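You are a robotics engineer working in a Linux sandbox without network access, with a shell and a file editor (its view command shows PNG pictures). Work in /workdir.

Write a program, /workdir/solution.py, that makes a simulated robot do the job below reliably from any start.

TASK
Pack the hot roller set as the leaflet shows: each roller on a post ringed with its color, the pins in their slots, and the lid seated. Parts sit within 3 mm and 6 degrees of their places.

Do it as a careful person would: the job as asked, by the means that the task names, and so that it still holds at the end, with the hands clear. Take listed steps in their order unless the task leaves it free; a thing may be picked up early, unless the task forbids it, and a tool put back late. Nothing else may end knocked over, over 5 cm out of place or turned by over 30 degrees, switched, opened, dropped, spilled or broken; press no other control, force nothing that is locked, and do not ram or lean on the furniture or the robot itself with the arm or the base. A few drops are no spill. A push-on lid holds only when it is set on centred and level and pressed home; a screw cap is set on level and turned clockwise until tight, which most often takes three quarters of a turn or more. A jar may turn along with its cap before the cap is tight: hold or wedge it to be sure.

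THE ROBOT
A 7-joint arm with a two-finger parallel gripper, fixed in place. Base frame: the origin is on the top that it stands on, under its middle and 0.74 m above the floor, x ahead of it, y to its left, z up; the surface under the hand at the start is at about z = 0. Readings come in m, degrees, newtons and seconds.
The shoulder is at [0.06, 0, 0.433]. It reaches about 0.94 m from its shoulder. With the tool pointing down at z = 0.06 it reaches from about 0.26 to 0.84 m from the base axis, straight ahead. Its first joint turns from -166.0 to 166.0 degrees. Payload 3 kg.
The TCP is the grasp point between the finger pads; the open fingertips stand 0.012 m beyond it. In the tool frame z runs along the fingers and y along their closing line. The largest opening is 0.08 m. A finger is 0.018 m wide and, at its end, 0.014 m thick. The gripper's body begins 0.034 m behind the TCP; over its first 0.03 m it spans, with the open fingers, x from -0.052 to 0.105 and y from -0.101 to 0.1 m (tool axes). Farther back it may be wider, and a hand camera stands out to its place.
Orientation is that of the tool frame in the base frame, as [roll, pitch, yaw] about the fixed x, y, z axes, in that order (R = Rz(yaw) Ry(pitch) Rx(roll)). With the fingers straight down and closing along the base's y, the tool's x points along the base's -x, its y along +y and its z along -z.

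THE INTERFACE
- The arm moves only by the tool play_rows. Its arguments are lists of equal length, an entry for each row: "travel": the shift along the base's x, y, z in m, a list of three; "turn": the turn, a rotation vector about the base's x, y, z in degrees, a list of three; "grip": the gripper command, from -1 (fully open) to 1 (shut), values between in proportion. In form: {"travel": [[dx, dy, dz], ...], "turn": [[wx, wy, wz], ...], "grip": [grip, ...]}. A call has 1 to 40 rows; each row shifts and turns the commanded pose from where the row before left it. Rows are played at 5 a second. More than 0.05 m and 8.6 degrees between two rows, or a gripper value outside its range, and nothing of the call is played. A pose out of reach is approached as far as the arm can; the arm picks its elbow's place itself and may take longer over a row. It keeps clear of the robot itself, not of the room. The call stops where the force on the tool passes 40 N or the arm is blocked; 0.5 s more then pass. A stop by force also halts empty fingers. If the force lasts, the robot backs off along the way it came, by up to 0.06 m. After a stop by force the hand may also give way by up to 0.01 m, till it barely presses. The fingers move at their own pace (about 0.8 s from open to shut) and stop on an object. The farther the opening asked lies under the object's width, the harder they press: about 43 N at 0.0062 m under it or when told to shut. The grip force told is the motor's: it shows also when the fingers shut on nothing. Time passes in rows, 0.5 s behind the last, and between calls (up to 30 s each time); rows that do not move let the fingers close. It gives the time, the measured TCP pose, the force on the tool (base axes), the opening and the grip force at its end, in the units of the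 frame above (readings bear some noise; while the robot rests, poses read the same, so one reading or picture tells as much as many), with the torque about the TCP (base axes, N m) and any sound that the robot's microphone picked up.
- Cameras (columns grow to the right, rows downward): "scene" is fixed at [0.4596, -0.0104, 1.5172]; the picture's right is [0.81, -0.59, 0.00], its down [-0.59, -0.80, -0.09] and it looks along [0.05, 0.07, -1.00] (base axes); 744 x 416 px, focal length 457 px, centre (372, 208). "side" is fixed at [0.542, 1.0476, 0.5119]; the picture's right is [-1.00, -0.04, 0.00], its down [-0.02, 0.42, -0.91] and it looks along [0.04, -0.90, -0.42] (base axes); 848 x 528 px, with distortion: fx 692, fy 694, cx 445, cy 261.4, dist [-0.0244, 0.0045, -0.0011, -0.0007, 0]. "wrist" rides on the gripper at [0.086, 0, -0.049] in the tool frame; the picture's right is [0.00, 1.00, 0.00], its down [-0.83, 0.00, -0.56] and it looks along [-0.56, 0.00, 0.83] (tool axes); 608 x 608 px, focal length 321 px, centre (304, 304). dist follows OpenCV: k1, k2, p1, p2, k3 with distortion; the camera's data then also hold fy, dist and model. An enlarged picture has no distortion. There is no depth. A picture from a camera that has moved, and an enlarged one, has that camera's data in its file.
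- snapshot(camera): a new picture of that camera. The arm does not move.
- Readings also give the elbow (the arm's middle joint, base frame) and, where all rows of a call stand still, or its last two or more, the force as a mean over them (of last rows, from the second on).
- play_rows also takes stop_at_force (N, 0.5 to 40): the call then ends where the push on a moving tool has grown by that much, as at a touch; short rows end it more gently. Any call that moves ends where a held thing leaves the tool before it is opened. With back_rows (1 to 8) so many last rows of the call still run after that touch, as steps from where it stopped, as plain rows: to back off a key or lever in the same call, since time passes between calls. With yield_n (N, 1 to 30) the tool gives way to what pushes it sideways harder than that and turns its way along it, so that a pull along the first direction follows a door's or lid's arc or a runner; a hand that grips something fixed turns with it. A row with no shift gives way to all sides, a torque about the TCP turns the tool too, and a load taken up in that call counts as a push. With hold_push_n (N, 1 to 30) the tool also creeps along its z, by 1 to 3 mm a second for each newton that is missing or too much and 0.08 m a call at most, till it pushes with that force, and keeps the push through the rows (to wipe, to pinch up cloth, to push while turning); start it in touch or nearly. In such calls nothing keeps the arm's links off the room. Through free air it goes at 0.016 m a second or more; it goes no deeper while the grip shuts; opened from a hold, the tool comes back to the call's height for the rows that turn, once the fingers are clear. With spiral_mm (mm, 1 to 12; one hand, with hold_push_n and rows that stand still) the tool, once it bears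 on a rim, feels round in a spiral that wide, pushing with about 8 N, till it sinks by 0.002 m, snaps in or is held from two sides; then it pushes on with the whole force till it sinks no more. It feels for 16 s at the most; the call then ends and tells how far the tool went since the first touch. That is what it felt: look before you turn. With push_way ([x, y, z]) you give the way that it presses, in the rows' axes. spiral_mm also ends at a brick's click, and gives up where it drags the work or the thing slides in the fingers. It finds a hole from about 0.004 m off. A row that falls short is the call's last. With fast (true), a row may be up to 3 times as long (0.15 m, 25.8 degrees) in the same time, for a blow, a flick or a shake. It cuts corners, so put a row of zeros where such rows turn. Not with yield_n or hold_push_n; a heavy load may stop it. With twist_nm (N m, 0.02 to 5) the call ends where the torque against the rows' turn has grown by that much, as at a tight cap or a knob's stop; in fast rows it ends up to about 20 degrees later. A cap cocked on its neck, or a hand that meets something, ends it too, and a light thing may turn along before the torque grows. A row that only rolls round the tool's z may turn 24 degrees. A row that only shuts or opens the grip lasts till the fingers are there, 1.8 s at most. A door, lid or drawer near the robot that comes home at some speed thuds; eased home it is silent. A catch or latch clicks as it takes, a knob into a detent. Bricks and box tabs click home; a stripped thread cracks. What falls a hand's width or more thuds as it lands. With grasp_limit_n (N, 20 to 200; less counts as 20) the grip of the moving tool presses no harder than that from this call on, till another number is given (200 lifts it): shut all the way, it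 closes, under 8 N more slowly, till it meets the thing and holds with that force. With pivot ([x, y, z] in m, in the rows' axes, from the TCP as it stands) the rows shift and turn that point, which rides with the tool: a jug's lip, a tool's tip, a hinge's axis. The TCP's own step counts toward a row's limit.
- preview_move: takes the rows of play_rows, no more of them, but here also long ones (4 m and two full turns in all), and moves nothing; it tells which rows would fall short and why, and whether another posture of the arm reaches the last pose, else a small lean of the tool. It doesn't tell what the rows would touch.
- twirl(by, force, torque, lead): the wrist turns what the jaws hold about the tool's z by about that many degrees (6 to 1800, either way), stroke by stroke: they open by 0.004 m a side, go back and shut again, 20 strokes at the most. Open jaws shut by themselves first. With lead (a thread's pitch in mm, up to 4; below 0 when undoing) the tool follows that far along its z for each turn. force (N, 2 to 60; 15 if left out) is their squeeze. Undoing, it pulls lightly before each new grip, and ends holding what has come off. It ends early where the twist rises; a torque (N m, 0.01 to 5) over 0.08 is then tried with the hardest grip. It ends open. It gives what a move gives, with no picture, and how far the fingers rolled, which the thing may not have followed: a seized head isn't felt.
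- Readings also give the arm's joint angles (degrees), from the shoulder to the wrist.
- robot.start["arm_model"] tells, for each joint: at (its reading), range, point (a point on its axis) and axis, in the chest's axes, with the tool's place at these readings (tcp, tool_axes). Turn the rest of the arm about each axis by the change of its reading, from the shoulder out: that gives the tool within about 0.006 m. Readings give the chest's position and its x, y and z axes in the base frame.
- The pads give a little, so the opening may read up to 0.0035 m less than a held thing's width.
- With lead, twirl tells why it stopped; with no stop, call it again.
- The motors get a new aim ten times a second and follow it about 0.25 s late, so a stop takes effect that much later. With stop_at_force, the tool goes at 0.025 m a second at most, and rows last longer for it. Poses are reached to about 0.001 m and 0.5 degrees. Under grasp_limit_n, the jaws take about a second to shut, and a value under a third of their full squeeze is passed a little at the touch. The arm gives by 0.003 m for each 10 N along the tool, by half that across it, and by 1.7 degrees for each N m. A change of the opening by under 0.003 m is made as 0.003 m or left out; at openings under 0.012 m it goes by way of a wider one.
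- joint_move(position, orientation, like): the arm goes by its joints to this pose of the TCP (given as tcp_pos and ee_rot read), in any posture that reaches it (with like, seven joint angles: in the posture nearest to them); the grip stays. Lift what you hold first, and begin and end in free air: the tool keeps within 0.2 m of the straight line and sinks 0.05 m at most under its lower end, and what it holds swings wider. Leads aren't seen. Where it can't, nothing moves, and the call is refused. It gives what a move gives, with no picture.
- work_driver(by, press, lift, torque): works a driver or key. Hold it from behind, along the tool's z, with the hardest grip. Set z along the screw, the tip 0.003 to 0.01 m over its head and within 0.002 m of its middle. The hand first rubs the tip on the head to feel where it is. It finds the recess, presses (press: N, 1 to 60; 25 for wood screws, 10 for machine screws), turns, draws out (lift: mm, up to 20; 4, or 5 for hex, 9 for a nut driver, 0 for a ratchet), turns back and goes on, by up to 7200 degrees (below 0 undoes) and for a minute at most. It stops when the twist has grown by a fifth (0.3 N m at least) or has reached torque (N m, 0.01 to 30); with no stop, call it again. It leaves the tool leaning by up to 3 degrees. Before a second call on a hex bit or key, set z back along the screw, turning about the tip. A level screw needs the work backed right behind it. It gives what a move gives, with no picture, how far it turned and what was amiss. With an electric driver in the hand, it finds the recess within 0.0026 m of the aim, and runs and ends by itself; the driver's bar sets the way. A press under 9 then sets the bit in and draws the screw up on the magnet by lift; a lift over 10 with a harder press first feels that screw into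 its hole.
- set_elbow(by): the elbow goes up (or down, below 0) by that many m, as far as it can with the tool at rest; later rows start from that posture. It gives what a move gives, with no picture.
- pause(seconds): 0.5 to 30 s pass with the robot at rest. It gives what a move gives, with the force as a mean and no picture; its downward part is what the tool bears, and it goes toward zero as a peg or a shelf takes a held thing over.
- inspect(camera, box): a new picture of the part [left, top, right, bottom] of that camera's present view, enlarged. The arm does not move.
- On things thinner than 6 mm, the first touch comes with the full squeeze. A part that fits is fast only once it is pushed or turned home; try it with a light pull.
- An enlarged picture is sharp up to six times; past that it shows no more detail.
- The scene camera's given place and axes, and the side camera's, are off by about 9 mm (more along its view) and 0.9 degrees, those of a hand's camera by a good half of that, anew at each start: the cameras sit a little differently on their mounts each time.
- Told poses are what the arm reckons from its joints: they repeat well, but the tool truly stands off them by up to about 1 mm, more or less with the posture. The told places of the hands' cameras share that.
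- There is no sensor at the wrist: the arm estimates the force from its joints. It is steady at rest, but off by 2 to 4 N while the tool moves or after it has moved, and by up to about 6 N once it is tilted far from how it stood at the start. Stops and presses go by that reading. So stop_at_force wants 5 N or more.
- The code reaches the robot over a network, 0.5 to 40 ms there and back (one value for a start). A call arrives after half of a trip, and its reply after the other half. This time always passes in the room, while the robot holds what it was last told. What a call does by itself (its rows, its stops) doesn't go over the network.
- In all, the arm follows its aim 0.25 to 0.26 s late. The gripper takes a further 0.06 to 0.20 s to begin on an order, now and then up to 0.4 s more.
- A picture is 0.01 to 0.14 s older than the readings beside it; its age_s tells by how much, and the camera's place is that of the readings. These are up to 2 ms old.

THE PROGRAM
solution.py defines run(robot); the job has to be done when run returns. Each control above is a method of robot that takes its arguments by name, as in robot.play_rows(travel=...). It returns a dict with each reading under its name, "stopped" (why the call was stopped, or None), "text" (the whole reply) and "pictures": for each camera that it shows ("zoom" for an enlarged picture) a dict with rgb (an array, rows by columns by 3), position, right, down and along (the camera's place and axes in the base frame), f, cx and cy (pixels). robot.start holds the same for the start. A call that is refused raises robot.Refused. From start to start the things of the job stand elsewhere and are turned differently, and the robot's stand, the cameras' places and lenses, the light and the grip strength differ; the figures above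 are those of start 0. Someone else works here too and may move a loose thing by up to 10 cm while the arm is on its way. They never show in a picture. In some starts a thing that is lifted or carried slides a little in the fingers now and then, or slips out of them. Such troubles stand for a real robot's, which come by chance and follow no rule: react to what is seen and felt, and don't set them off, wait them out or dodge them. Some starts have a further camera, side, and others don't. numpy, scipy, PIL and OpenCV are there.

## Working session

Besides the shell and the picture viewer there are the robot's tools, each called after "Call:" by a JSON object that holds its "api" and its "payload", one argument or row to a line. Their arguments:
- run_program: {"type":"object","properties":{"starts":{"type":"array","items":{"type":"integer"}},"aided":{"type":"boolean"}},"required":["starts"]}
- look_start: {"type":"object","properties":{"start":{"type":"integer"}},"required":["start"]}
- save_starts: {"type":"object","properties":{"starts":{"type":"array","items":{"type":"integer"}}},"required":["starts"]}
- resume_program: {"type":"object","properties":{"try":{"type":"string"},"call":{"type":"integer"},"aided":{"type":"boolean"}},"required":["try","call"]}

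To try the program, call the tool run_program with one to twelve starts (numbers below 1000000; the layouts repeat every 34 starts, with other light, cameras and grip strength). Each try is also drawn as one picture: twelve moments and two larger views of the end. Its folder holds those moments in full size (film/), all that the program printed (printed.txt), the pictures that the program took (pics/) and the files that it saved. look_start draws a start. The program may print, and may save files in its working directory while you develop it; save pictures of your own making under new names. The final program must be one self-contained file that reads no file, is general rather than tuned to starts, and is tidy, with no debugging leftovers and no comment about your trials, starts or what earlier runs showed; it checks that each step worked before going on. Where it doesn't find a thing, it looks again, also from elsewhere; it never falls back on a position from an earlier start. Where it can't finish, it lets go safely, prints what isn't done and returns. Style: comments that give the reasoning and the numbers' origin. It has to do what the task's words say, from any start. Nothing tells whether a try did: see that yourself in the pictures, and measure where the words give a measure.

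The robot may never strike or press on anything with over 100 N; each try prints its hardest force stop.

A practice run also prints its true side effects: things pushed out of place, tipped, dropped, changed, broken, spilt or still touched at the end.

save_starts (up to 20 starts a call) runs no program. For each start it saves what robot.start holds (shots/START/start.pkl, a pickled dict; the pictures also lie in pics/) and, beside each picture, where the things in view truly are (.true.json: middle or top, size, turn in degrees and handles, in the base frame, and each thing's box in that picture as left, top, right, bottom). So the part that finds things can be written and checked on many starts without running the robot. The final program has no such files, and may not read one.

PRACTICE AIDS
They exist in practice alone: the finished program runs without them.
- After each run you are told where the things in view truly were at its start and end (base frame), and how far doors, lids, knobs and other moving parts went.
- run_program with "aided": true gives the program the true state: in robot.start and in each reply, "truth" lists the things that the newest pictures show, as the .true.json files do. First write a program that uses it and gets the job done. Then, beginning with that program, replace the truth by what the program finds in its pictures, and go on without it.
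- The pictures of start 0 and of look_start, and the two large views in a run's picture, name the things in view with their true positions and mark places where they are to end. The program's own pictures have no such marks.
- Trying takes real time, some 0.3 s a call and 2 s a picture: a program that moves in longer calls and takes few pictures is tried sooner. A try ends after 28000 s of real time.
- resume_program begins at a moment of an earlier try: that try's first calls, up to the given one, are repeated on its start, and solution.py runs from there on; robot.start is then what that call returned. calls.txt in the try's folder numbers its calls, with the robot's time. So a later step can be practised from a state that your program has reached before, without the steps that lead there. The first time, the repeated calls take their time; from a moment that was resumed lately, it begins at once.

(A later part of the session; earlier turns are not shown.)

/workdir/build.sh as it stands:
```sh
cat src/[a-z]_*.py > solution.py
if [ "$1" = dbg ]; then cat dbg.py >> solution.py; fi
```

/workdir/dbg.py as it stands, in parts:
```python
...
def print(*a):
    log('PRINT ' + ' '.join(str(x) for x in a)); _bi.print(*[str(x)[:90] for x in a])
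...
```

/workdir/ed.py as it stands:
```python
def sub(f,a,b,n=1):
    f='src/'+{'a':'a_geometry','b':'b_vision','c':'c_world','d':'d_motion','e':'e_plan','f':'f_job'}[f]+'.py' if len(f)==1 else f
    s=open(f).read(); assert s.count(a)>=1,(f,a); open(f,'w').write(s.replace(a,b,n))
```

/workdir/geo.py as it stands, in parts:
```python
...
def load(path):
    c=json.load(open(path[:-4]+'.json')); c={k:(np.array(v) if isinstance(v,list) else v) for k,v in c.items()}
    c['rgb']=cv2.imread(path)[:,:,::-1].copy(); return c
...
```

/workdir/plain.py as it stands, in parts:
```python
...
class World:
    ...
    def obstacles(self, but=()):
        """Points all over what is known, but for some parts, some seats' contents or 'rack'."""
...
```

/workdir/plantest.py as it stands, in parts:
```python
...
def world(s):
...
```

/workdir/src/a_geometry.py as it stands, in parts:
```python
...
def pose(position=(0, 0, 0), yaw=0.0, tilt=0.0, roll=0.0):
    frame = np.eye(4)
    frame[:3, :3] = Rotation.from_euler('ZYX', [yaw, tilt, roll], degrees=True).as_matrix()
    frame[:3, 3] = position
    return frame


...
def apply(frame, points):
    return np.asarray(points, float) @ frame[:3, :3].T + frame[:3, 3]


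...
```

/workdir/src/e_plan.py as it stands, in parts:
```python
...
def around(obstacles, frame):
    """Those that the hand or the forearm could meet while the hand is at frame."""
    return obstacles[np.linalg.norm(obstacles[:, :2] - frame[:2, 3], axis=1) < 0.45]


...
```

Call:
{"api": "run_program", "payload": {
  "starts": [105,109,130,116,132,121,124,133,125,126,118,102],
  "aided": true
}}

```text
start 105: the program ran to its end; ended at 495 s after 386 calls; force stops 0; side effects: none; picture: runs/022_start105/film.png
truly, at the start (base frame, m): roller heater middle [0.393, 0.244, 0.046], turned 83.0 degrees; jumbo roller middle [0.21, -0.203, 0.031], turned -71.0 degrees; jumbo roller middle [0.252, 0.339, 0.031], turned 156.0 degrees; jumbo roller middle [0.191, 0.266, 0.031], turned 5.0 degrees; jumbo roller middle [0.193, -0.015, 0.031], turned 131.0 degrees; large roller middle [0.271, 0.005, 0.031], turned -131.0 degrees; large roller middle [0.334, -0.091, 0.031], turned -42.0 degrees; large roller middle [0.382, -0.022, 0.031], turned -171.0 degrees; small roller middle [0.141, 0.347, 0.031], turned -140.0 degrees; small roller middle [0.273, -0.108, 0.031], turned 6.0 degrees; roller pin middle [0.31, 0.464, 0.035], turned -87.0 degrees; roller pin middle [0.34, 0.466, 0.035], turned -87.0 degrees; roller pin middle [0.37, 0.467, 0.035], turned -87.0 degrees; roller pin middle [0.397, 0.469, 0.035], turned -87.0 degrees; roller pin middle [0.427, 0.471, 0.035], turned -87.0 degrees; roller lid middle [0.313, 0.712, 0.051], turned -70.0 degrees
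truly, at the end (base frame, m): roller heater middle [0.393, 0.244, 0.046], turned 83.0 degrees; jumbo roller middle [0.355, 0.193, 0.077], turned 11.0 degrees; jumbo roller middle [0.349, 0.139, 0.077], turned 87.0 degrees; jumbo roller middle [0.368, 0.302, 0.077], turned -123.0 degrees; jumbo roller middle [0.361, 0.248, 0.077], turned 19.0 degrees; large roller middle [0.414, 0.127, 0.077], turned -108.0 degrees; large roller middle [0.426, 0.22, 0.077], turned 53.0 degrees; large roller middle [0.42, 0.174, 0.077], turned -73.0 degrees; small roller middle [0.436, 0.305, 0.077], turned 158.0 degrees; small roller middle [0.431, 0.264, 0.077], turned 90.0 degrees; roller pin middle [0.431, 0.353, 0.08], turned -97.0 degrees; roller pin middle [0.456, 0.35, 0.08], turned -97.0 degrees; roller pin middle [0.408, 0.357, 0.08], turned -97.0 degrees; roller pin middle [0.384, 0.359, 0.08], turned -97.0 degrees; roller pin middle [0.358, 0.363, 0.08], turned -97.0 degrees; roller lid middle [0.394, 0.244, 0.09], turned -97.0 degrees
Done: all rollers and pins are packed and the lid is seated.

start 109: the program ran to its end; ended at 471 s after 365 calls; force stops 0; side effects: none; picture: runs/022_start109/film.png
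truly, at the start (base frame, m): roller heater middle [0.382, 0.033, 0.046], turned 38.0 degrees; jumbo roller middle [0.174, -0.198, 0.031], turned 171.0 degrees; jumbo roller middle [0.184, -0.074, 0.031], turned 19.0 degrees; jumbo roller middle [0.248, -0.172, 0.031], turned -37.0 degrees; jumbo roller middle [0.108, -0.37, 0.031], turned 111.0 degrees; large roller middle [0.224, -0.249, 0.031], turned -108.0 degrees; large roller middle [0.278, -0.279, 0.031], turned -35.0 degrees; large roller middle [0.341, -0.238, 0.031], turned 11.0 degrees; small roller middle [0.328, -0.45, 0.031], turned -143.0 degrees; small roller middle [0.301, -0.385, 0.031], turned -33.0 degrees; roller pin middle [0.513, 0.194, 0.035], turned -133.0 degrees; roller pin middle [0.536, 0.174, 0.035], turned -133.0 degrees; roller pin middle [0.558, 0.154, 0.035], turned -133.0 degrees; roller pin middle [0.577, 0.135, 0.035], turned -133.0 degrees; roller pin middle [0.599, 0.115, 0.035], turned -133.0 degrees; roller lid middle [0.722, 0.258, 0.051], turned -6.0 degrees
truly, at the end (base frame, m): roller heater middle [0.382, 0.033, 0.046], turned 38.0 degrees; jumbo roller middle [0.32, 0.024, 0.077], turned -151.0 degrees; jumbo roller middle [0.406, 0.091, 0.077], turned 56.0 degrees; jumbo roller middle [0.362, 0.058, 0.077], turned 30.0 degrees; jumbo roller middle [0.275, -0.009, 0.077], turned -167.0 degrees; large roller middle [0.387, -0.008, 0.077], turned -23.0 degrees; large roller middle [0.313, -0.065, 0.077], turned 2.0 degrees; large roller middle [0.35, -0.036, 0.077], turned 94.0 degrees; small roller middle [0.454, 0.045, 0.077], turned -91.0 degrees; small roller middle [0.422, 0.019, 0.077], turned 36.0 degrees; roller pin middle [0.5, 0.065, 0.08], turned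 -142.0 degrees; roller pin middle [0.487, 0.082, 0.08], turned -142.0 degrees; roller pin middle [0.473, 0.101, 0.08], turned -142.0 degrees; roller pin middle [0.443, 0.139, 0.08], turned -142.0 degrees; roller pin middle [0.458, 0.12, 0.08], turned -142.0 degrees; roller lid middle [0.382, 0.032, 0.09], turned 37.0 degrees
Done: all rollers and pins are packed and the lid is seated.

start 130: the program crashed; ended at 221 s after 155 calls; force stops 0; side effects: none; picture: runs/022_start130/film.png
truly, at the start (base frame, m): roller heater middle [0.271, 0.303, 0.046], turned -94.0 degrees; jumbo roller middle [0.471, 0.075, 0.031], turned -174.0 degrees; jumbo roller middle [0.275, -0.078, 0.031], turned -158.0 degrees; jumbo roller middle [0.309, -0.216, 0.031], turned 92.0 degrees; jumbo roller middle [0.414, 0.162, 0.031], turned -82.0 degrees; large roller middle [0.183, 0.082, 0.031], turned 62.0 degrees; large roller middle [0.427, -0.099, 0.031], turned -26.0 degrees; large roller middle [0.439, 0.324, 0.031], turned 107.0 degrees; small roller middle [0.272, 0.024, 0.031], turned -35.0 degrees; small roller middle [0.334, -0.048, 0.031], turned -26.0 degrees; roller pin middle [0.192, 0.543, 0.035], turned -97.0 degrees; roller pin middle [0.222, 0.539, 0.035], turned -97.0 degrees; roller pin middle [0.252, 0.535, 0.035], turned -97.0 degrees; roller pin middle [0.278, 0.532, 0.035], turned -97.0 degrees; roller pin middle [0.308, 0.529, 0.035], turned -97.0 degrees; roller lid middle [0.366, 0.699, 0.051], turned -173.0 degrees
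truly, at the end (base frame, m): roller heater middle [0.271, 0.303, 0.046], turned -94.0 degrees; jumbo roller middle [0.311, 0.41, 0.077], turned -118.0 degrees; jumbo roller middle [0.303, 0.301, 0.077], turned -87.0 degrees; jumbo roller middle [0.307, 0.356, 0.077], turned 176.0 degrees; jumbo roller middle [0.299, 0.246, 0.077], turned -56.0 degrees; large roller middle [0.228, 0.016, 0.016], turned 34.0 degrees; large roller middle [0.427, -0.099, 0.031], turned -26.0 degrees; large roller middle [0.439, 0.324, 0.031], turned 107.0 degrees; small roller middle [0.272, 0.024, 0.031], turned -35.0 degrees; small roller middle [0.334, -0.048, 0.031], turned -26.0 degrees; roller pin middle [0.192, 0.543, 0.035], turned -97.0 degrees; roller pin middle [0.222, 0.539, 0.035], turned -97.0 degrees; roller pin middle [0.252, 0.535, 0.035], turned -97.0 degrees; roller pin middle [0.278, 0.532, 0.035], turned -97.0 degrees; roller pin middle [0.308, 0.529, 0.035], turned -97.0 degrees; roller lid middle [0.366, 0.699, 0.051], turned -173.0 degrees
Setback: the large roller slipped out of the fingers.
Not done; still to be packed: 3 x large roller, 2 x small roller, 5 x pin, 1 x lid.
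Traceback (most recent call last):
  File "solution.py", line 2020, in run
    try: _run(_Spy(robot))
         ~~~~^^^^^^^^^^^^^
  File "solution.py", line 1934, in run
    job.pack()
    ~~~~~~~~^^
  File "solution.py", line 1913, in pack
    self.step()
    ~~~~~~~~~^^
  File "solution.py", line 1899, in step
    plan = self.planner.choose(kind)
  File "solution.py", line 1956, in g
    r = f(*a, **k); after(r, *a, **k); return r
  File "solution.py", line 1464, in choose
    return next(filter(None, (self.choose_among(batch) for batch in batches if batch)), None)
  File "solution.py", line 1464, in <genexpr>
    return next(filter(None, (self.choose_among(batch) for batch in batches if batch)), None)
                              ~~~~~~~~~~~~~~~~~^^^^^^^
  File "solution.py", line 1442, in choose_among
    places = {seat: self.places(parts[0], leanings(world.seat(seat), SEAT_PLAY) if kind == 'pin'
                    ~~~~~~~~~~~^^^^^^^^^^^^^^^^^^^^^^^^^^^^^^^^^^^^^^^^^^^^^^^^^^^^^^^^^^^^^^^^^
  File "solution.py", line 1322, in places
    firm = around(world.obstacles(but=pins + [part] * part.askew), frames[0])
                                             ~~~~~~~^~~~~~~~~~~~
TypeError: can't multiply sequence by non-int of type 'numpy.bool'

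start 116: the program ran to its end; ended at 500 s after 387 calls; force stops 0; side effects: none; picture: runs/022_start116/film.png
truly, at the start (base frame, m): roller heater middle [0.317, 0.146, 0.046], turned -10.0 degrees; jumbo roller middle [0.279, -0.1, 0.031], turned 106.0 degrees; jumbo roller middle [0.21, -0.358, 0.031], turned -108.0 degrees; jumbo roller middle [0.354, -0.215, 0.031], turned -86.0 degrees; jumbo roller middle [0.387, -0.325, 0.031], turned -130.0 degrees; large roller middle [0.213, -0.006, 0.031], turned -110.0 degrees; large roller middle [0.189, -0.18, 0.031], turned 164.0 degrees; large roller middle [0.247, -0.172, 0.031], turned -16.0 degrees; small roller middle [0.336, -0.088, 0.031], turned 106.0 degrees; small roller middle [0.416, -0.124, 0.031], turned 125.0 degrees; roller pin middle [0.233, 0.322, 0.035], turned -102.0 degrees; roller pin middle [0.263, 0.316, 0.035], turned -102.0 degrees; roller pin middle [0.292, 0.31, 0.035], turned -102.0 degrees; roller pin middle [0.318, 0.305, 0.035], turned -102.0 degrees; roller pin middle [0.347, 0.299, 0.035], turned -102.0 degrees; roller lid middle [0.325, 0.534, 0.051], turned -105.0 degrees
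truly, at the end (base frame, m): roller heater middle [0.317, 0.146, 0.046], turned -10.0 degrees; jumbo roller middle [0.377, 0.168, 0.077], turned 155.0 degrees; jumbo roller middle [0.268, 0.186, 0.077], turned -28.0 degrees; jumbo roller middle [0.215, 0.196, 0.077], turned 8.0 degrees; jumbo roller middle [0.322, 0.177, 0.077], turned -65.0 degrees; large roller middle [0.292, 0.114, 0.077], turned -180.0 degrees; large roller middle [0.199, 0.13, 0.077], turned -130.0 degrees; large roller middle [0.246, 0.122, 0.077], turned 34.0 degrees; small roller middle [0.375, 0.1, 0.077], turned 66.0 degrees; small roller middle [0.335, 0.107, 0.077], turned 131.0 degrees; roller pin middle [0.432, 0.149, 0.08], turned 170.0 degrees; roller pin middle [0.436, 0.174, 0.08], turned 170.0 degrees; roller pin middle [0.428, 0.125, 0.08], turned 170.0 degrees; roller pin middle [0.425, 0.104, 0.08], turned 170.0 degrees; roller pin middle [0.42, 0.079, 0.08], turned 170.0 degrees; roller lid middle [0.317, 0.145, 0.09], turned 170.0 degrees
Done: all rollers and pins are packed and the lid is seated.

start 132: the program ran to its end; ended at 520 s after 398 calls; force stops 0; side effects: none; picture: runs/022_start132/film.png
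truly, at the start (base frame, m): roller heater middle [0.372, 0.096, 0.046], turned 116.0 degrees; jumbo roller middle [0.46, -0.161, 0.031], turned -37.0 degrees; jumbo roller middle [0.21, -0.045, 0.031], turned -89.0 degrees; jumbo roller middle [0.215, -0.391, 0.031], turned 34.0 degrees; jumbo roller middle [0.359, -0.142, 0.031], turned 35.0 degrees; large roller middle [0.133, -0.429, 0.031], turned 5.0 degrees; large roller middle [0.272, -0.205, 0.031], turned 42.0 degrees; large roller middle [0.062, -0.272, 0.031], turned -65.0 degrees; small roller middle [0.207, -0.306, 0.031], turned -145.0 degrees; small roller middle [0.102, -0.313, 0.031], turned -38.0 degrees; roller pin middle [0.559, 0.163, 0.035], turned -139.0 degrees; roller pin middle [0.578, 0.14, 0.035], turned -139.0 degrees; roller pin middle [0.598, 0.117, 0.035], turned -139.0 degrees; roller pin middle [0.615, 0.097, 0.035], turned -139.0 degrees; roller pin middle [0.635, 0.074, 0.035], turned -139.0 degrees; roller lid middle [0.753, 0.278, 0.051], turned 76.0 degrees
truly, at the end (base frame, m): roller heater middle [0.372, 0.096, 0.046], turned 116.0 degrees; jumbo roller middle [0.344, 0.082, 0.077], turned 49.0 degrees; jumbo roller middle [0.32, 0.131, 0.077], turned -32.0 degrees; jumbo roller middle [0.367, 0.032, 0.077], turned 149.0 degrees; jumbo roller middle [0.391, -0.017, 0.077], turned -3.0 degrees; large roller middle [0.433, 0.05, 0.077], turned 120.0 degrees; large roller middle [0.412, 0.093, 0.077], turned 39.0 degrees; large roller middle [0.453, 0.009, 0.077], turned -23.0 degrees; small roller middle [0.394, 0.133, 0.077], turned -16.0 degrees; small roller middle [0.376, 0.17, 0.077], turned 108.0 degrees; roller pin middle [0.279, 0.177, 0.08], turned -64.0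 degrees; roller pin middle [0.368, 0.219, 0.08], turned -64.0 degrees; roller pin middle [0.346, 0.209, 0.08], turned -65.0 degrees; roller pin middle [0.325, 0.199, 0.08], turned -64.0 degrees; roller pin middle [0.303, 0.189, 0.08], turned -64.0 degrees; roller lid middle [0.373, 0.097, 0.09], turned 116.0 degrees
Setback: the lid slipped out of the fingers.
Done: all rollers and pins are packed and the lid is seated.

start 121: the program ran to its end; ended at 500 s after 373 calls; force stops 0; side effects: none; picture: runs/022_start121/film.png
truly, at the start (base frame, m): roller heater middle [0.252, 0.258, 0.046], turned -93.0 degrees; jumbo roller middle [0.32, -0.084, 0.031], turned 129.0 degrees; jumbo roller middle [0.084, 0.36, 0.031], turned -131.0 degrees; jumbo roller middle [0.455, 0.202, 0.031], turned -157.0 degrees; jumbo roller middle [0.209, -0.179, 0.031], turned 157.0 degrees; large roller middle [0.216, 0.048, 0.031], turned -121.0 degrees; large roller middle [0.412, 0.058, 0.031], turned -86.0 degrees; large roller middle [0.424, -0.049, 0.031], turned -168.0 degrees; small roller middle [0.391, 0.382, 0.031], turned 177.0 degrees; small roller middle [0.379, -0.102, 0.031], turned -11.0 degrees; roller pin middle [0.272, 0.506, 0.035], turned -97.0 degrees; roller pin middle [0.302, 0.502, 0.035], turned -97.0 degrees; roller pin middle [0.331, 0.498, 0.035], turned -97.0 degrees; roller pin middle [0.358, 0.495, 0.035], turned -97.0 degrees; roller pin middle [0.388, 0.491, 0.035], turned -97.0 degrees; roller lid middle [0.296, 0.678, 0.051], turned 10.0 degrees
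truly, at the end (base frame, m): roller heater middle [0.252, 0.258, 0.046], turned -93.0 degrees; jumbo roller middle [0.285, 0.255, 0.077], turned -159.0 degrees; jumbo roller middle [0.291, 0.365, 0.077], turned -164.0 degrees; jumbo roller middle [0.281, 0.2, 0.077], turned -143.0 degrees; jumbo roller middle [0.288, 0.31, 0.077], turned -100.0 degrees; large roller middle [0.224, 0.374, 0.077], turned -4.0 degrees; large roller middle [0.222, 0.326, 0.077], turned 0.0 degrees; large roller middle [0.219, 0.279, 0.077], turned -82.0 degrees; small roller middle [0.216, 0.235, 0.077], turned -172.0 degrees; small roller middle [0.214, 0.194, 0.077], turned 45.0 degrees; roller pin middle [0.199, 0.148, 0.08], turned -93.0 degrees; roller pin middle [0.244, 0.144, 0.08], turned -93.0 degrees; roller pin middle [0.271, 0.144, 0.08], turned -93.0 degrees; roller pin middle [0.223, 0.146, 0.08], turned -93.0 degrees; roller pin middle [0.293, 0.142, 0.08], turned -93.0 degrees; roller lid middle [0.253, 0.258, 0.09], turned 87.0 degrees
Done: all rollers and pins are packed and the lid is seated.

start 124: the program ran to its end; ended at 489 s after 369 calls; force stops 0; side effects: none; picture: runs/022_start124/film.png
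truly, at the start (base frame, m): roller heater middle [0.183, 0.362, 0.046], turned -31.0 degrees; jumbo roller middle [0.372, 0.165, 0.031], turned 44.0 degrees; jumbo roller middle [0.225, 0.005, 0.031], turned -176.0 degrees; jumbo roller middle [0.246, 0.131, 0.031], turned 166.0 degrees; jumbo roller middle [0.337, 0.088, 0.031], turned -17.0 degrees; large roller middle [0.41, 0.281, 0.031], turned 117.0 degrees; large roller middle [0.327, 0.026, 0.031], turned -100.0 degrees; large roller middle [0.403, 0.55, 0.031], turned -130.0 degrees; small roller middle [0.271, -0.096, 0.031], turned 23.0 degrees; small roller middle [0.312, 0.155, 0.031], turned -5.0 degrees; roller pin middle [0.204, 0.625, 0.035], turned -120.0 degrees; roller pin middle [0.23, 0.61, 0.035], turned -120.0 degrees; roller pin middle [0.256, 0.596, 0.035], turned -120.0 degrees; roller pin middle [0.279, 0.582, 0.035], turned -120.0 degrees; roller pin middle [0.305, 0.568, 0.035], turned -120.0 degrees; roller lid middle [0.274, 0.791, 0.051], turned 169.0 degrees
truly, at the end (base frame, m): roller heater middle [0.183, 0.362, 0.046], turned -31.0 degrees; jumbo roller middle [0.247, 0.361, 0.077], turned 103.0 degrees; jumbo roller middle [0.105, 0.445, 0.077], turned -101.0 degrees; jumbo roller middle [0.2, 0.389, 0.077], turned -135.0 degrees; jumbo roller middle [0.153, 0.417, 0.077], turned 42.0 degrees; large roller middle [0.108, 0.366, 0.077], turned -124.0 degrees; large roller middle [0.068, 0.39, 0.077], turned -27.0 degrees; large roller middle [0.149, 0.342, 0.077], turned -41.0 degrees; small roller middle [0.222, 0.298, 0.077], turned 127.0 degrees; small roller middle [0.187, 0.319, 0.077], turned 71.0 degrees; roller pin middle [0.306, 0.347, 0.08], turned -31.0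 degrees; roller pin middle [0.293, 0.326, 0.08], turned -31.0 degrees; roller pin middle [0.281, 0.305, 0.08], turned -32.0 degrees; roller pin middle [0.269, 0.285, 0.08], turned -31.0 degrees; roller pin middle [0.256, 0.261, 0.08], turned -31.0 degrees; roller lid middle [0.184, 0.363, 0.09], turned 149.0 degrees
Done: all rollers and pins are packed and the lid is seated.

start 133: the program ran to its end; ended at 514 s after 391 calls; force stops 0; side effects: none; picture: runs/022_start133/film.png
truly, at the start (base frame, m): roller heater middle [0.413, -0.015, 0.046], turned -46.0 degrees; jumbo roller middle [0.71, -0.195, 0.031], turned 60.0 degrees; jumbo roller middle [0.308, -0.109, 0.031], turned 11.0 degrees; jumbo roller middle [0.579, -0.308, 0.031], turned -44.0 degrees; jumbo roller middle [0.744, -0.117, 0.031], turned -60.0 degrees; large roller middle [0.511, 0.091, 0.031], turned -92.0 degrees; large roller middle [0.635, -0.151, 0.031], turned -131.0 degrees; large roller middle [0.782, -0.387, 0.031], turned -125.0 degrees; small roller middle [0.673, -0.082, 0.031], turned 118.0 degrees; small roller middle [0.821, -0.135, 0.031], turned 127.0 degrees; roller pin middle [0.245, 0.128, 0.035], turned -48.0 degrees; roller pin middle [0.267, 0.148, 0.035], turned -48.0 degrees; roller pin middle [0.29, 0.168, 0.035], turned -48.0 degrees; roller pin middle [0.309, 0.186, 0.035], turned -48.0 degrees; roller pin middle [0.332, 0.206, 0.035], turned -48.0 degrees; roller lid middle [0.247, 0.361, 0.051], turned -151.0 degrees
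truly, at the end (base frame, m): roller heater middle [0.413, -0.015, 0.046], turned -46.0 degrees; jumbo roller middle [0.397, 0.047, 0.077], turned 74.0 degrees; jumbo roller middle [0.36, 0.087, 0.077], turned 12.0 degrees; jumbo roller middle [0.437, 0.008, 0.077], turned -30.0 degrees; jumbo roller middle [0.475, -0.032, 0.077], turned -76.0 degrees; large roller middle [0.308, 0.043, 0.077], turned -107.0 degrees; large roller middle [0.342, 0.009, 0.077], turned -147.0 degrees; large roller middle [0.374, -0.024, 0.077], turned -21.0 degrees; small roller middle [0.405, -0.056, 0.077], turned 89.0 degrees; small roller middle [0.433, -0.085, 0.077], turned 35.0 degrees; roller pin middle [0.458, -0.128, 0.08], turned -46.0 degrees; roller pin middle [0.474, -0.113, 0.08], turned -46.0 degrees; roller pin middle [0.51, -0.078, 0.08], turned -46.0 degrees; roller pin middle [0.492, -0.096, 0.08], turned -46.0 degrees; roller pin middle [0.526, -0.064, 0.08], turned 134.0 degrees; roller lid middle [0.413, -0.015, 0.09], turned 134.0 degrees
Done: all rollers and pins are packed and the lid is seated.

start 125: the program ran to its end; ended at 502 s after 364 calls; force stops 0; side effects: none; picture: runs/022_start125/film.png
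truly, at the start (base frame, m): roller heater middle [0.287, -0.23, 0.046], turned -87.0 degrees; jumbo roller middle [0.318, -0.563, 0.031], turned -76.0 degrees; jumbo roller middle [0.122, -0.502, 0.031], turned -78.0 degrees; jumbo roller middle [0.433, -0.366, 0.031], turned -2.0 degrees; jumbo roller middle [0.096, -0.283, 0.031], turned 87.0 degrees; large roller middle [0.385, -0.573, 0.031], turned 134.0 degrees; large roller middle [0.188, -0.501, 0.031], turned 120.0 degrees; large roller middle [0.374, -0.443, 0.031], turned 15.0 degrees; small roller middle [0.205, -0.693, 0.031], turned -139.0 degrees; small roller middle [0.417, -0.283, 0.031], turned 116.0 degrees; roller pin middle [0.272, 0.054, 0.035], turned -124.0 degrees; roller pin middle [0.296, 0.037, 0.035], turned -124.0 degrees; roller pin middle [0.321, 0.02, 0.035], turned -124.0 degrees; roller pin middle [0.343, 0.005, 0.035], turned -124.0 degrees; roller pin middle [0.368, -0.012, 0.035], turned -124.0 degrees; roller lid middle [0.248, 0.265, 0.051], turned 118.0 degrees
truly, at the end (base frame, m): roller heater middle [0.287, -0.23, 0.046], turned -87.0 degrees; jumbo roller middle [0.315, -0.118, 0.077], turned -28.0 degrees; jumbo roller middle [0.319, -0.228, 0.077], turned -59.0 degrees; jumbo roller middle [0.322, -0.283, 0.077], turned -14.0 degrees; jumbo roller middle [0.317, -0.173, 0.077], turned 104.0 degrees; large roller middle [0.252, -0.211, 0.077], turned 121.0 degrees; large roller middle [0.247, -0.117, 0.077], turned 137.0 degrees; large roller middle [0.25, -0.164, 0.077], turned -13.0 degrees; small roller middle [0.254, -0.254, 0.077], turned -135.0 degrees; small roller middle [0.256, -0.296, 0.077], turned -59.0 degrees; roller pin middle [0.243, -0.345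, 0.08], turned 93.0 degrees; roller pin middle [0.268, -0.343, 0.08], turned 93.0 degrees; roller pin middle [0.341, -0.34, 0.08], turned 92.0 degrees; roller pin middle [0.293, -0.342, 0.08], turned 93.0 degrees; roller pin middle [0.318, -0.341, 0.08], turned 93.0 degrees; roller lid middle [0.288, -0.229, 0.09], turned -87.0 degrees
Done: all rollers and pins are packed and the lid is seated.

start 126: the program ran to its end; ended at 484 s after 367 calls; force stops 0; side effects: none; picture: runs/022_start126/film.png
truly, at the start (base frame, m): roller heater middle [0.402, -0.003, 0.046], turned -121.0 degrees; jumbo roller middle [0.752, -0.316, 0.031], turned -66.0 degrees; jumbo roller middle [0.749, -0.165, 0.031], turned -60.0 degrees; jumbo roller middle [0.817, -0.276, 0.031], turned 158.0 degrees; jumbo roller middle [0.588, -0.172, 0.031], turned -115.0 degrees; large roller middle [0.683, -0.032, 0.031], turned -130.0 degrees; large roller middle [0.615, -0.081, 0.031], turned 116.0 degrees; large roller middle [0.502, -0.143, 0.031], turned 60.0 degrees; small roller middle [0.837, -0.166, 0.031], turned -175.0 degrees; small roller middle [0.563, -0.336, 0.031], turned -158.0 degrees; roller pin middle [0.215, 0.058, 0.035], turned -17.0 degrees; roller pin middle [0.224, 0.087, 0.035], turned -17.0 degrees; roller pin middle [0.233, 0.115, 0.035], turned -17.0 degrees; roller pin middle [0.241, 0.141, 0.035], turned -17.0 degrees; roller pin middle [0.25, 0.169, 0.035], turned -17.0 degrees; roller lid middle [0.311, 0.427, 0.051], turned 32.0 degrees
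truly, at the end (base frame, m): roller heater middle [0.402, -0.003, 0.046], turned -121.0 degrees; jumbo roller middle [0.457, 0.028, 0.077], turned -37.0 degrees; jumbo roller middle [0.429, -0.019, 0.077], turned -45.0 degrees; jumbo roller middle [0.485, 0.076, 0.077], turned -172.0 degrees; jumbo roller middle [0.401, -0.066, 0.077], turned -101.0 degrees; large roller middle [0.406, 0.073, 0.077], turned -55.0 degrees; large roller middle [0.382, 0.032, 0.077], turned 177.0 degrees; large roller middle [0.43, 0.113, 0.077], turned 74.0 degrees; small roller middle [0.338, -0.041, 0.077], turned 93.0 degrees; small roller middle [0.36, -0.006, 0.077], turned -113.0 degrees; roller pin middle [0.345, -0.1, 0.08], turned 59.0 degrees; roller pin middle [0.302, -0.075, 0.08], turned 59.0 degrees; roller pin middle [0.384, -0.124, 0.08], turned 59.0 degrees; roller pin middle [0.322, -0.087, 0.08], turned 59.0 degrees; roller pin middle [0.363, -0.112, 0.08], turned 59.0 degrees; roller lid middle [0.402, -0.002, 0.09], turned 59.0 degrees
Done: all rollers and pins are packed and the lid is seated.

start 118: the program ran to its end; ended at 511 s after 385 calls; force stops 0; side effects: none; picture: runs/022_start118/film.png
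truly, at the start (base frame, m): roller heater middle [0.172, -0.324, 0.046], turned 175.0 degrees; jumbo roller middle [0.348, -0.604, 0.031], turned 145.0 degrees; jumbo roller middle [0.185, -0.691, 0.031], turned -28.0 degrees; jumbo roller middle [0.364, -0.501, 0.031], turned -26.0 degrees; jumbo roller middle [0.408, -0.683, 0.031], turned -125.0 degrees; large roller middle [0.171, -0.785, 0.031], turned 59.0 degrees; large roller middle [0.45, -0.542, 0.031], turned 17.0 degrees; large roller middle [0.341, -0.68, 0.031], turned -133.0 degrees; small roller middle [0.261, -0.6, 0.031], turned 90.0 degrees; small roller middle [0.369, -0.742, 0.031], turned -177.0 degrees; roller pin middle [0.308, -0.094, 0.035], turned -118.0 degrees; roller pin middle [0.335, -0.108, 0.035], turned -118.0 degrees; roller pin middle [0.362, -0.122, 0.035], turned -118.0 degrees; roller pin middle [0.385, -0.134, 0.035], turned -118.0 degrees; roller pin middle [0.412, -0.148, 0.035], turned -118.0 degrees; roller lid middle [0.326, 0.07, 0.051], turned 167.0 degrees
truly, at the end (base frame, m): roller heater middle [0.172, -0.324, 0.046], turned 175.0 degrees; jumbo roller middle [0.224, -0.361, 0.077], turned 109.0 degrees; jumbo roller middle [0.115, -0.351, 0.077], turned -18.0 degrees; jumbo roller middle [0.279, -0.365, 0.077], turned -16.0 degrees; jumbo roller middle [0.17, -0.356, 0.077], turned -115.0 degrees; large roller middle [0.289, -0.299, 0.077], turned 84.0 degrees; large roller middle [0.195, -0.292, 0.077], turned 56.0 degrees; large roller middle [0.242, -0.296, 0.077], turned -63.0 degrees; small roller middle [0.11, -0.284, 0.077], turned 99.0 degrees; small roller middle [0.151, -0.288, 0.077], turned -125.0 degrees; roller pin middle [0.06, -0.316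, 0.08], turned 175.0 degrees; roller pin middle [0.056, -0.363, 0.08], turned 175.0 degrees; roller pin middle [0.057, -0.337, 0.08], turned 175.0 degrees; roller pin middle [0.064, -0.265, 0.08], turned 175.0 degrees; roller pin middle [0.061, -0.292, 0.08], turned 175.0 degrees; roller lid middle [0.172, -0.325, 0.09], turned 175.0 degrees
Done: all rollers and pins are packed and the lid is seated.

start 102: the program ran to its end; ended at 512 s after 373 calls; force stops 0; side effects: none; picture: runs/022_start102/film.png
truly, at the start (base frame, m): roller heater middle [0.527, 0.205, 0.046], turned 138.0 degrees; jumbo roller middle [0.533, -0.122, 0.031], turned -173.0 degrees; jumbo roller middle [0.678, -0.003, 0.031], turned 80.0 degrees; jumbo roller middle [0.577, -0.043, 0.031], turned -25.0 degrees; jumbo roller middle [0.393, -0.036, 0.031], turned -174.0 degrees; large roller middle [0.501, -0.294, 0.031], turned -152.0 degrees; large roller middle [0.195, -0.226, 0.031], turned 10.0 degrees; large roller middle [0.23, -0.022, 0.031], turned -23.0 degrees; small roller middle [0.271, 0.096, 0.031], turned 64.0 degrees; small roller middle [0.37, -0.336, 0.031], turned 129.0 degrees; roller pin middle [0.66, 0.386, 0.035], turned -160.0 degrees; roller pin middle [0.67, 0.357, 0.035], turned -160.0 degrees; roller pin middle [0.68, 0.329, 0.035], turned -160.0 degrees; roller pin middle [0.689, 0.304, 0.035], turned -160.0 degrees; roller pin middle [0.7, 0.276, 0.035], turned -160.0 degrees; roller lid middle [0.817, 0.433, 0.051], turned 134.0 degrees
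truly, at the end (base frame, m): roller heater middle [0.527, 0.205, 0.046], turned 138.0 degrees; jumbo roller middle [0.588, 0.108, 0.077], turned -170.0 degrees; jumbo roller middle [0.465, 0.217, 0.077], turned 128.0 degrees; jumbo roller middle [0.506, 0.181, 0.077], turned -36.0 degrees; jumbo roller middle [0.547, 0.145, 0.077], turned 174.0 degrees; large roller middle [0.6, 0.186, 0.077], turned -148.0 degrees; large roller middle [0.566, 0.218, 0.077], turned 134.0 degrees; large roller middle [0.636, 0.156, 0.077], turned -35.0 degrees; small roller middle [0.502, 0.275, 0.077], turned 113.0 degrees; small roller middle [0.532, 0.247, 0.077], turned 151.0 degrees; roller pin middle [0.459, 0.299, 0.08], turned -42.0 degrees; roller pin middle [0.476, 0.317, 0.08], turned -42.0 degrees; roller pin middle [0.428, 0.263, 0.08], turned -42.0 degrees; roller pin middle [0.443, 0.28, 0.08], turned -41.0 degrees; roller pin middle [0.412, 0.245, 0.08], turned -42.0 degrees; roller lid middle [0.528, 0.205, 0.09], turned 138.0 degrees
Done: all rollers and pins are packed and the lid is seated.
```

```bash
cd /workdir && python3 - <<'E'
from ed import sub
sub('c',"askew=stance[2, 2] < 0.5))","askew=bool(stance[2, 2] < 0.5)))")
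sub('e',"firm = around(world.obstacles(but=pins + [part] * part.askew), frames[0])","firm = around(world.obstacles(but=pins + ([part] if part.askew else [])), frames[0])")
sub('c',"askew=bool(stance[2, 2] < 0.5)))","askew=stance[2, 2] < 0.5))")
E
sh build.sh; N=12 W=150 python3 rep.py 022; cat > chk.py <<'E'
# offsets of the parts from their seats at the end, from the aided truth
import sys,glob,pickle,numpy as np, solution as S
for d in sorted(glob.glob(f'runs/{sys.argv[1]}_start*')):
    T=pickle.load(open(d+'/ctx.pkl','rb'))[-1]['truth']
    h=[t for t in T if 'heater' in t['name']]
    if not h: print(d,'no heater'); continue
    H=S.pose((*h[0]['centre'][:2],0),h[0]['yaw']); out=[]
    for k,at in S.SEATS:
        c=S.apply(H,np.add(at,(0,0,.051 if k=='lid' else .031)))
        t=min([t for t in T if k in t['name']],key=lambda t:np.linalg.norm(t['centre']-c),default=None)
        out.append('-' if t is None else '%.1f/%d'%(1000*np.linalg.norm(t['centre']-c),t['tilt']))
    print(d[5:],' '.join(out))
E
python3 chk.py 022
```

```text
== runs/022_start102 DONE previews failed 0 cpu 48 sim 512
[39 p11 t41] seek pin missing 5 near None
   pin m14.9 z0.062 [0. 0.] w0.006 s0.0080 pick r0.70 [-6.  0.] place r0.43 [104.   0.] drop 0.014 seat 13
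[345 p59 t477] seated 10 False share 0.00 off [0. 0. 0.] [0. 0. 0.]
[345 p59 t477] seated 11 False share 0.00 off [0. 0. 0.] [0. 0. 0.]
== runs/022_start105 DONE previews failed 0 cpu 57 sim 495
[39 p11 t40] seek pin missing 1 near None
   jumbo m4.4 z0.058 [  0. -40.] w0.040 s0.0080 pick r0.14 [171. -40.] place r0.39 [ 14. -40.] drop 0.000 seat 2
   [60] joints [50.8, 8.5, -10.8, 154.5, 155.9, 24.3, -167.2]
   [62] joints [50.9, 9.5, -10.9, 154.3, 157.0, 24.9, -167.8]
   [63] joints [50.9, 23.5, -11.1, 150.9, 160.0, 35.6, -170.6]
   [64] joints [50.9, 23.5, -11.1, 150.9, 160.0, 35.6, -170.6]
   [65] joints [50.9, 23.5, -11.1, 150.9, 160.0, 35.6, -170.6]
   [66] joints [51.3, 9.3, -11.3, 154.4, 156.1, 24.8, -167.3]
   jumbo m14.0 z0.050 [ 0. 10.] w0.040 s0.0080 pick r0.25 [23. 10.] place r0.35 [20. 10.] drop 0.000 seat 1
   [71] joints [51.3, 9.3, -11.3, 154.4, 156.1, 24.9, -167.3]
   [73] joints [32.9, 38.5, -56.6, 163.5, 83.0, 33.5, -74.9]
   small m13.7 z0.050 [ 0. 10.] w0.026 s0.0080 pick r0.24 [-3. 10.] place r0.46 [18. 10.] drop 0.000 seat 7
   [202] joints [-19.0, 34.0, 8.8, 155.4, 91.4, -1.9, -72.6]
   [203] joints [-18.8, 33.7, 8.5, 156.3, 86.6, -1.6, -67.8]
   pin m15.6 z0.062 [0. 0.] w0.006 s0.0080 pick r0.53 [36.  0.] place r0.51 [40.  0.] drop 0.014 seat 10
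[338 p55 t446] move short 8.9 guarded 10 F [0.6, 1.4, 0.1] STOP
== runs/022_start109 DONE previews failed 0 cpu 52 sim 471
   large m13.4 z0.050 [ 0. 10.] w0.033 s0.0080 pick r0.37 [26. 10.] place r0.29 [75. 10.] drop 0.000 seat 5
   [158] joints [-26.8, 21.6, 9.0, 157.8, -84.0, 13.4, -2.2]
   [159] joints [-26.8, 21.6, 9.0, 157.8, -83.9, 13.4, -2.4]
   [160] joints [-26.8, 21.7, 9.0, 157.7, -83.9, 13.4, -2.3]
   pin m10.8 z0.065 [ 0. 10.] w0.006 s0.0080 pick r0.50 [29. 10.] place r0.43 [27. 10.] drop 0.014 seat 10
[336 p55 t438] seated 0 False
== runs/022_start116 DONE previews failed 1 cpu 47 sim 500
   jumbo m13.9 z0.050 [ 0. 10.] w0.040 s0.0080 pick r0.24 [25. 10.] place r0.36 [22. 10.] drop 0.000 seat 3
   [88] joints [-31.5, 32.8, -7.3, 155.5, -91.1, 2.3, 53.4]
   [89] joints [-31.4, 32.8, -7.3, 155.5, -91.2, 2.3, 53.4]
   jumbo m15.8 z0.050 [0. 0.] w0.040 s0.0080 pick r0.46 [15.  0.] place r0.32 [1. 0.] drop 0.000 seat 2
   [117] joints [-0.8, 25.8, 17.2, 154.7, -85.7, 7.5, 65.3]
   [118] joints [-0.8, 25.8, 17.2, 154.7, -85.8, 7.5, 65.4]
   [119] joints [-0.8, 25.8, 17.2, 154.7, -85.7, 7.5, 65.3]
   pin m11.5 z0.065 [0. 0.] w0.006 s0.0080 pick r0.36 [19.  0.] place r0.40 [-32.   0.] drop 0.014 seat 12
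[270 p44 t367] move short 8.9 guarded 10 F [0.6, -1.5, 1.2] STOP
[277 p45 t374] move short 10.5 guarded 10 F [0.3, -2.3, -0.6] STOP
   pin m11.5 z0.065 [0. 0.] w0.006 s0.0080 pick r0.42 [32.  0.] place r0.37 [-22.   0.] drop 0.014 seat 9
[353 p57 t463] seated 4 False
== runs/022_start118 DONE previews failed 0 cpu 53 sim 511
[38 p11 t43] seek small missing 1 near None
   jumbo m15.6 z0.050 [0. 0.] w0.040 s0.0080 pick r0.62 [51.  0.] place r0.40 [15.  0.] drop 0.000 seat 1
   true in hand [-2.8  0.3  0.6] tilt 0 gap 0.0384
   pin m11.4 z0.062 [0. 0.] w0.006 s0.0080 pick r0.39 [81.  0.] place r0.30 [85.  0.] drop 0.014 seat 10
   true in hand [ 0.1  0.9 -0.5] tilt 9 gap 0.0053
[254 p44 t353] move short 9.0 guarded 10 F [0.1, -1.4, -0.2] STOP
   true in hand [-0.1  0.7 -0.2] tilt 8 gap 0.0050
[261 p45 t359] move short 10.0 guarded 10 F [0.6, -0.4, 0.1] STOP
   true in hand [-0.1  0.7 -0.3] tilt 8 gap 0.0053
   pin m8.3 z0.065 [0. 0.] w0.006 s0.0080 pick r0.36 [86.  0.] place r0.28 [84.  0.] drop 0.014 seat 9
   true in hand [-1.1  0.3 -0.3] tilt 9 gap 0.0053
   pin m14.7 z0.062 [0. 0.] w0.006 s0.0080 pick r0.33 [83.  0.] place r0.34 [85.  0.] drop 0.014 seat 12
   [322] joints [-46.5, 32.4, 8.2, 148.3, -91.4, 4.5, -10.0]
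   [323] joints [-46.3, 32.1, 8.0, 148.3, -95.6, 4.4, -5.9]
   [324] joints [-46.3, 32.2, 8.0, 148.3, -95.6, 4.4, -5.9]
   [325] joints [-48.4, 25.1, 10.3, 154.3, -80.6, 4.6, -20.0]
== runs/022_start121 DONE previews failed 0 cpu 58 sim 500
[36 p11 t38] seek pin missing 1 near None
   large m15.7 z0.050 [0. 0.] w0.033 s0.0080 pick r0.36 [21.  0.] place r0.36 [53.  0.] drop 0.000 seat 5
[168 p32 t243] seated 5 False
   pin m8.3 z0.062 [ 0. 20.] w0.006 s0.0080 pick r0.56 [19. 20.] place r0.24 [53. 20.] drop 0.014 seat 11
   true in hand [ 0.9 -0.1  0.1] tilt 8 gap 0.0055
   pin m12.2 z0.062 [0. 0.] w0.006 s0.0080 pick r0.59 [24.  0.] place r0.28 [56.  0.] drop 0.014 seat 13
   true in hand [0.3 0.2 0.8] tilt 8 gap 0.0055
[344 p59 t467] seated 4 False
[344 p59 t467] seated 5 False
[344 p59 t467] seated 6 False
== runs/022_start124 DONE previews failed 0 cpu 55 sim 489
[39 p11 t41] seek pin missing 2 near None
   small m15.6 z0.050 [0. 0.] w0.026 s0.0080 pick r0.30 [13.  0.] place r0.34 [51.  0.] drop 0.000 seat 7
[228 p39 t322] seated 7 False
   pin m15.0 z0.062 [0. 0.] w0.006 s0.0080 pick r0.62 [-7.  0.] place r0.33 [96.  0.] drop 0.014 seat 9
[341 p57 t455] seated 0 False
[341 p57 t455] seated 1 False
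[341 p57 t455] seated 4 False
   lid m10.5 z0.099 [ 90. -10.] w0.068 s0.0080 pick r0.82 [  6. -10.] place r0.38 [-12. -10.] drop 0.000 seat 14
   [361] joints [41.1, 20.1, 16.0, 150.6, -89.6, 4.8, 85.3]
   [362] joints [41.1, 20.1, 16.0, 150.7, -89.2, 4.8, 85.0]
== runs/022_start125 DONE previews failed 0 cpu 50 sim 502
   pin m12.0 z0.062 [0. 0.] w0.006 s0.0080 pick r0.27 [54.  0.] place r0.44 [-37.   0.] drop 0.014 seat 13
[333 p55 t460] seated 4 False
   lid m14.9 z0.098 [0. 0.] w0.016 s0.0080 pick r0.32 [63.  0.] place r0.32 [-42.   0.] drop 0.000 seat 14
   [346] joints [8.1, 28.3, 28.3, 153.8, -86.0, 13.0, 1.9]
   [347] joints [8.1, 28.3, 28.3, 153.8, -86.2, 12.9, 2.0]
== runs/022_start126 DONE previews failed 0 cpu 51 sim 484
   pin m11.6 z0.062 [0. 0.] w0.006 s0.0080 pick r0.26 [-58.   0.] place r0.32 [80.  0.] drop 0.014 seat 12
[331 p55 t447] seated 4 False
   lid m15.2 z0.098 [0. 0.] w0.016 s0.0080 pick r0.50 [-24.   0.] place r0.34 [60.  0.] drop 0.000 seat 14
[340 p57 t455] seek lid missing 1 near [0.31  0.435 0.091]
== runs/022_start130 FAIL previews failed 0 cpu 32 sim 221
[38 p11 t40] seek pin missing 3 near None
   large m-2.5 z0.058 [ 0. 50.] w0.033 s0.0080 pick r0.15 [-49.  50.] place r0.46 [20. 50.] drop 0.000 seat 4
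   [137] play_rows stopped=stopped in row 2: the held thing left the tool; the commanded pose is  []
[139 p25 t197] PRINT Setback: the large roller slipped out of the fingers.
[139 p25 t197] seek large missing 1 near [0.183 0.083 0.118]
[154 p30 t218] locate large near [0.225 0.024 0.04 ] share 0.88 -> [0.229 0.017 0.016] axis [ 0.55 -0.84 -0.01] ERR(0.8 0.7 0.4 tilt 90)
[154 p30 t218] adopt [0.229 0.017 0.017]* [ 0.55 -0.84  0.  ] filled 4
[155 p30 t221] PRINT Not done; still to be packed: 3 x large roller, 2 x small roller, 5 x pin, 1 x lid.
Traceback (most recent call last):
  File "solution.py", line 2020, in run
    try: _run(_Spy(robot))
         ~~~~^^^^^^^^^^^^^
  File "solution.py", line 1934, in run
TypeError: can't multiply sequence by non-int of type 'numpy.bool'
== runs/022_start132 DONE previews failed 0 cpu 55 sim 520
   jumbo m13.5 z0.050 [ 0. 10.] w0.040 s0.0080 pick r0.43 [22. 10.] place r0.29 [70. 10.] drop 0.000 seat 2
   [76] joints [-22.8, 24.2, 26.9, 157.4, -84.1, 20.7, 0.4]
   [77] joints [-22.8, 24.2, 26.9, 157.4, -84.0, 20.7, 0.3]
   [78] joints [-22.8, 24.2, 26.9, 157.4, -84.1, 20.7, 0.3]
   jumbo m13.5 z0.050 [ 0. 10.] w0.040 s0.0080 pick r0.25 [33. 10.] place r0.33 [-16.  10.] drop 0.000 seat 0
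   [121] joints [-14.8, 33.3, -14.5, 154.8, -88.6, -1.1, 46.2]
   [122] joints [-14.8, 33.2, -14.5, 155.2, -86.5, -0.9, 44.2]
   small m15.6 z0.050 [0. 0.] w0.026 s0.0080 pick r0.32 [22.  0.] place r0.36 [58.  0.] drop 0.000 seat 8
   [220] joints [-163.6, -69.6, 113.3, 158.0, 103.8, 62.3, -80.6]
   [223] joints [-163.5, -69.6, 113.3, 158.1, 103.8, 62.3, -80.6]
   [224] joints [-163.7, -73.6, 114.9, 157.0, 107.0, 65.6, -80.7]
   [225] joints [-163.6, -83.2, 122.7, 152.9, 116.8, 69.3, -79.4]
   [226] joints [-163.6, -83.2, 122.7, 152.9, 116.8, 69.3, -79.4]
   [227] joints [-161.5, -81.3, 118.1, 155.7, 112.5, 70.6, -78.9]
   [228] joints [-160.0, -79.7, 112.4, 157.9, 107.0, 72.7, -78.5]
== runs/022_start133 DONE previews failed 0 cpu 54 sim 514
[38 p11 t37] seek small missing 1 near None
   small m15.1 z0.050 [0. 0.] w0.026 s0.0080 pick r0.77 [25.  0.] place r0.38 [-63.   0.] drop 0.000 seat 8
[248 p45 t330] seated 8 False
   pin m14.4 z0.062 [0. 0.] w0.006 s0.0080 pick r0.28 [-86.   0.] place r0.45 [-36.   0.] drop 0.014 seat 12
   [325] joints [46.5, 18.4, 7.1, 162.0, 80.1, -2.4, 20.1]
   [326] joints [56.8, 31.8, -3.7, 149.4, 115.1, 2.3, -14.6]
   [327] joints [58.9, 31.9, -5.7, 149.6, 118.0, 3.2, -17.1]
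   [328] joints [58.9, 31.9, -5.7, 149.6, 118.1, 3.2, -17.1]
   [329] joints [46.5, 24.6, 6.5, 154.9, 103.9, -2.5, -4.6]
   pin m14.6 z0.062 [0. 0.] w0.006 s0.0080 pick r0.34 [98.  0.] place r0.47 [-38.   0.] drop 0.014 seat 13
[363 p63 t481] seated 10 False share 0.00 off [0. 0. 0.] [-0.  0.  0.]
[363 p63 t481] seated 11 False share 0.00 off [0. 0. 0.] [-0.  0.  0.]
[363 p63 t481] seated 13 False share 0.00 off [0. 0. 0.] [-0.  0.  0.]
022_start102 0.9/0 0.9/0 0.9/0 1.5/0 1.5/0 0.3/0 0.9/0 0.4/0 0.3/0 1.3/4 0.4/4 1.0/0 1.4/4 1.5/4 1.0/0
022_start105 1.2/0 0.8/0 0.4/0 1.0/0 0.3/0 0.7/0 0.7/0 0.3/0 0.5/0 1.7/4 0.8/2 1.2/3 1.1/4 1.3/3 1.0/0
022_start109 0.8/0 1.1/0 0.8/0 1.5/0 0.9/0 1.0/0 1.6/0 1.6/0 1.3/0 1.0/4 2.1/1 2.4/4 2.2/1 2.0/3 1.0/0
022_start116 0.9/0 1.3/0 1.1/0 0.2/0 1.3/0 1.4/0 1.1/0 0.3/0 0.4/0 0.4/0 1.4/4 1.5/3 1.3/4 1.2/0 1.0/0
022_start118 0.7/0 0.4/0 1.2/0 1.1/0 0.6/0 1.1/0 1.2/0 1.0/0 0.6/0 1.6/4 1.8/4 2.2/2 1.0/4 1.6/2 1.0/0
022_start121 1.5/0 1.4/0 1.3/0 0.9/0 1.1/0 1.6/0 1.1/0 0.5/0 0.6/0 1.2/4 0.9/4 2.2/3 1.1/4 1.0/0 1.0/0
022_start124 1.1/0 0.8/0 0.3/0 0.1/0 0.8/0 0.5/0 1.0/0 1.2/0 1.0/0 1.5/4 2.3/3 1.6/1 1.9/4 2.5/4 1.4/0
022_start125 1.8/0 1.1/0 0.7/0 0.7/0 1.5/0 1.8/0 1.4/0 2.3/0 1.3/0 2.2/2 1.9/1 1.3/1 1.5/4 0.8/0 1.4/0
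022_start126 1.8/0 0.9/0 0.9/0 1.1/0 0.7/0 0.8/0 0.2/0 0.6/0 0.3/0 0.7/2 1.3/4 1.5/3 1.3/4 1.2/4 1.0/0
022_start130 0.4/0 0.7/0 0.6/0 0.6/0 221.7/0 209.1/0 206.7/0 263.9/0 224.7/0 346.8/3 345.7/3 345.1/3 344.5/3 345.5/3 409.1/0
022_start132 0.4/0 0.8/0 1.1/0 1.4/0 0.3/0 1.3/0 0.6/0 1.3/0 1.2/0 2.6/4 2.2/2 2.9/4 2.8/4 0.1/3 1.4/0
022_start133 0.7/0 1.1/0 1.2/0 0.7/0 0.9/0 0.6/0 1.1/0 0.9/0 1.4/0 2.1/4 0.7/3 0.7/0 2.2/4 0.8/4 0.0/0
```

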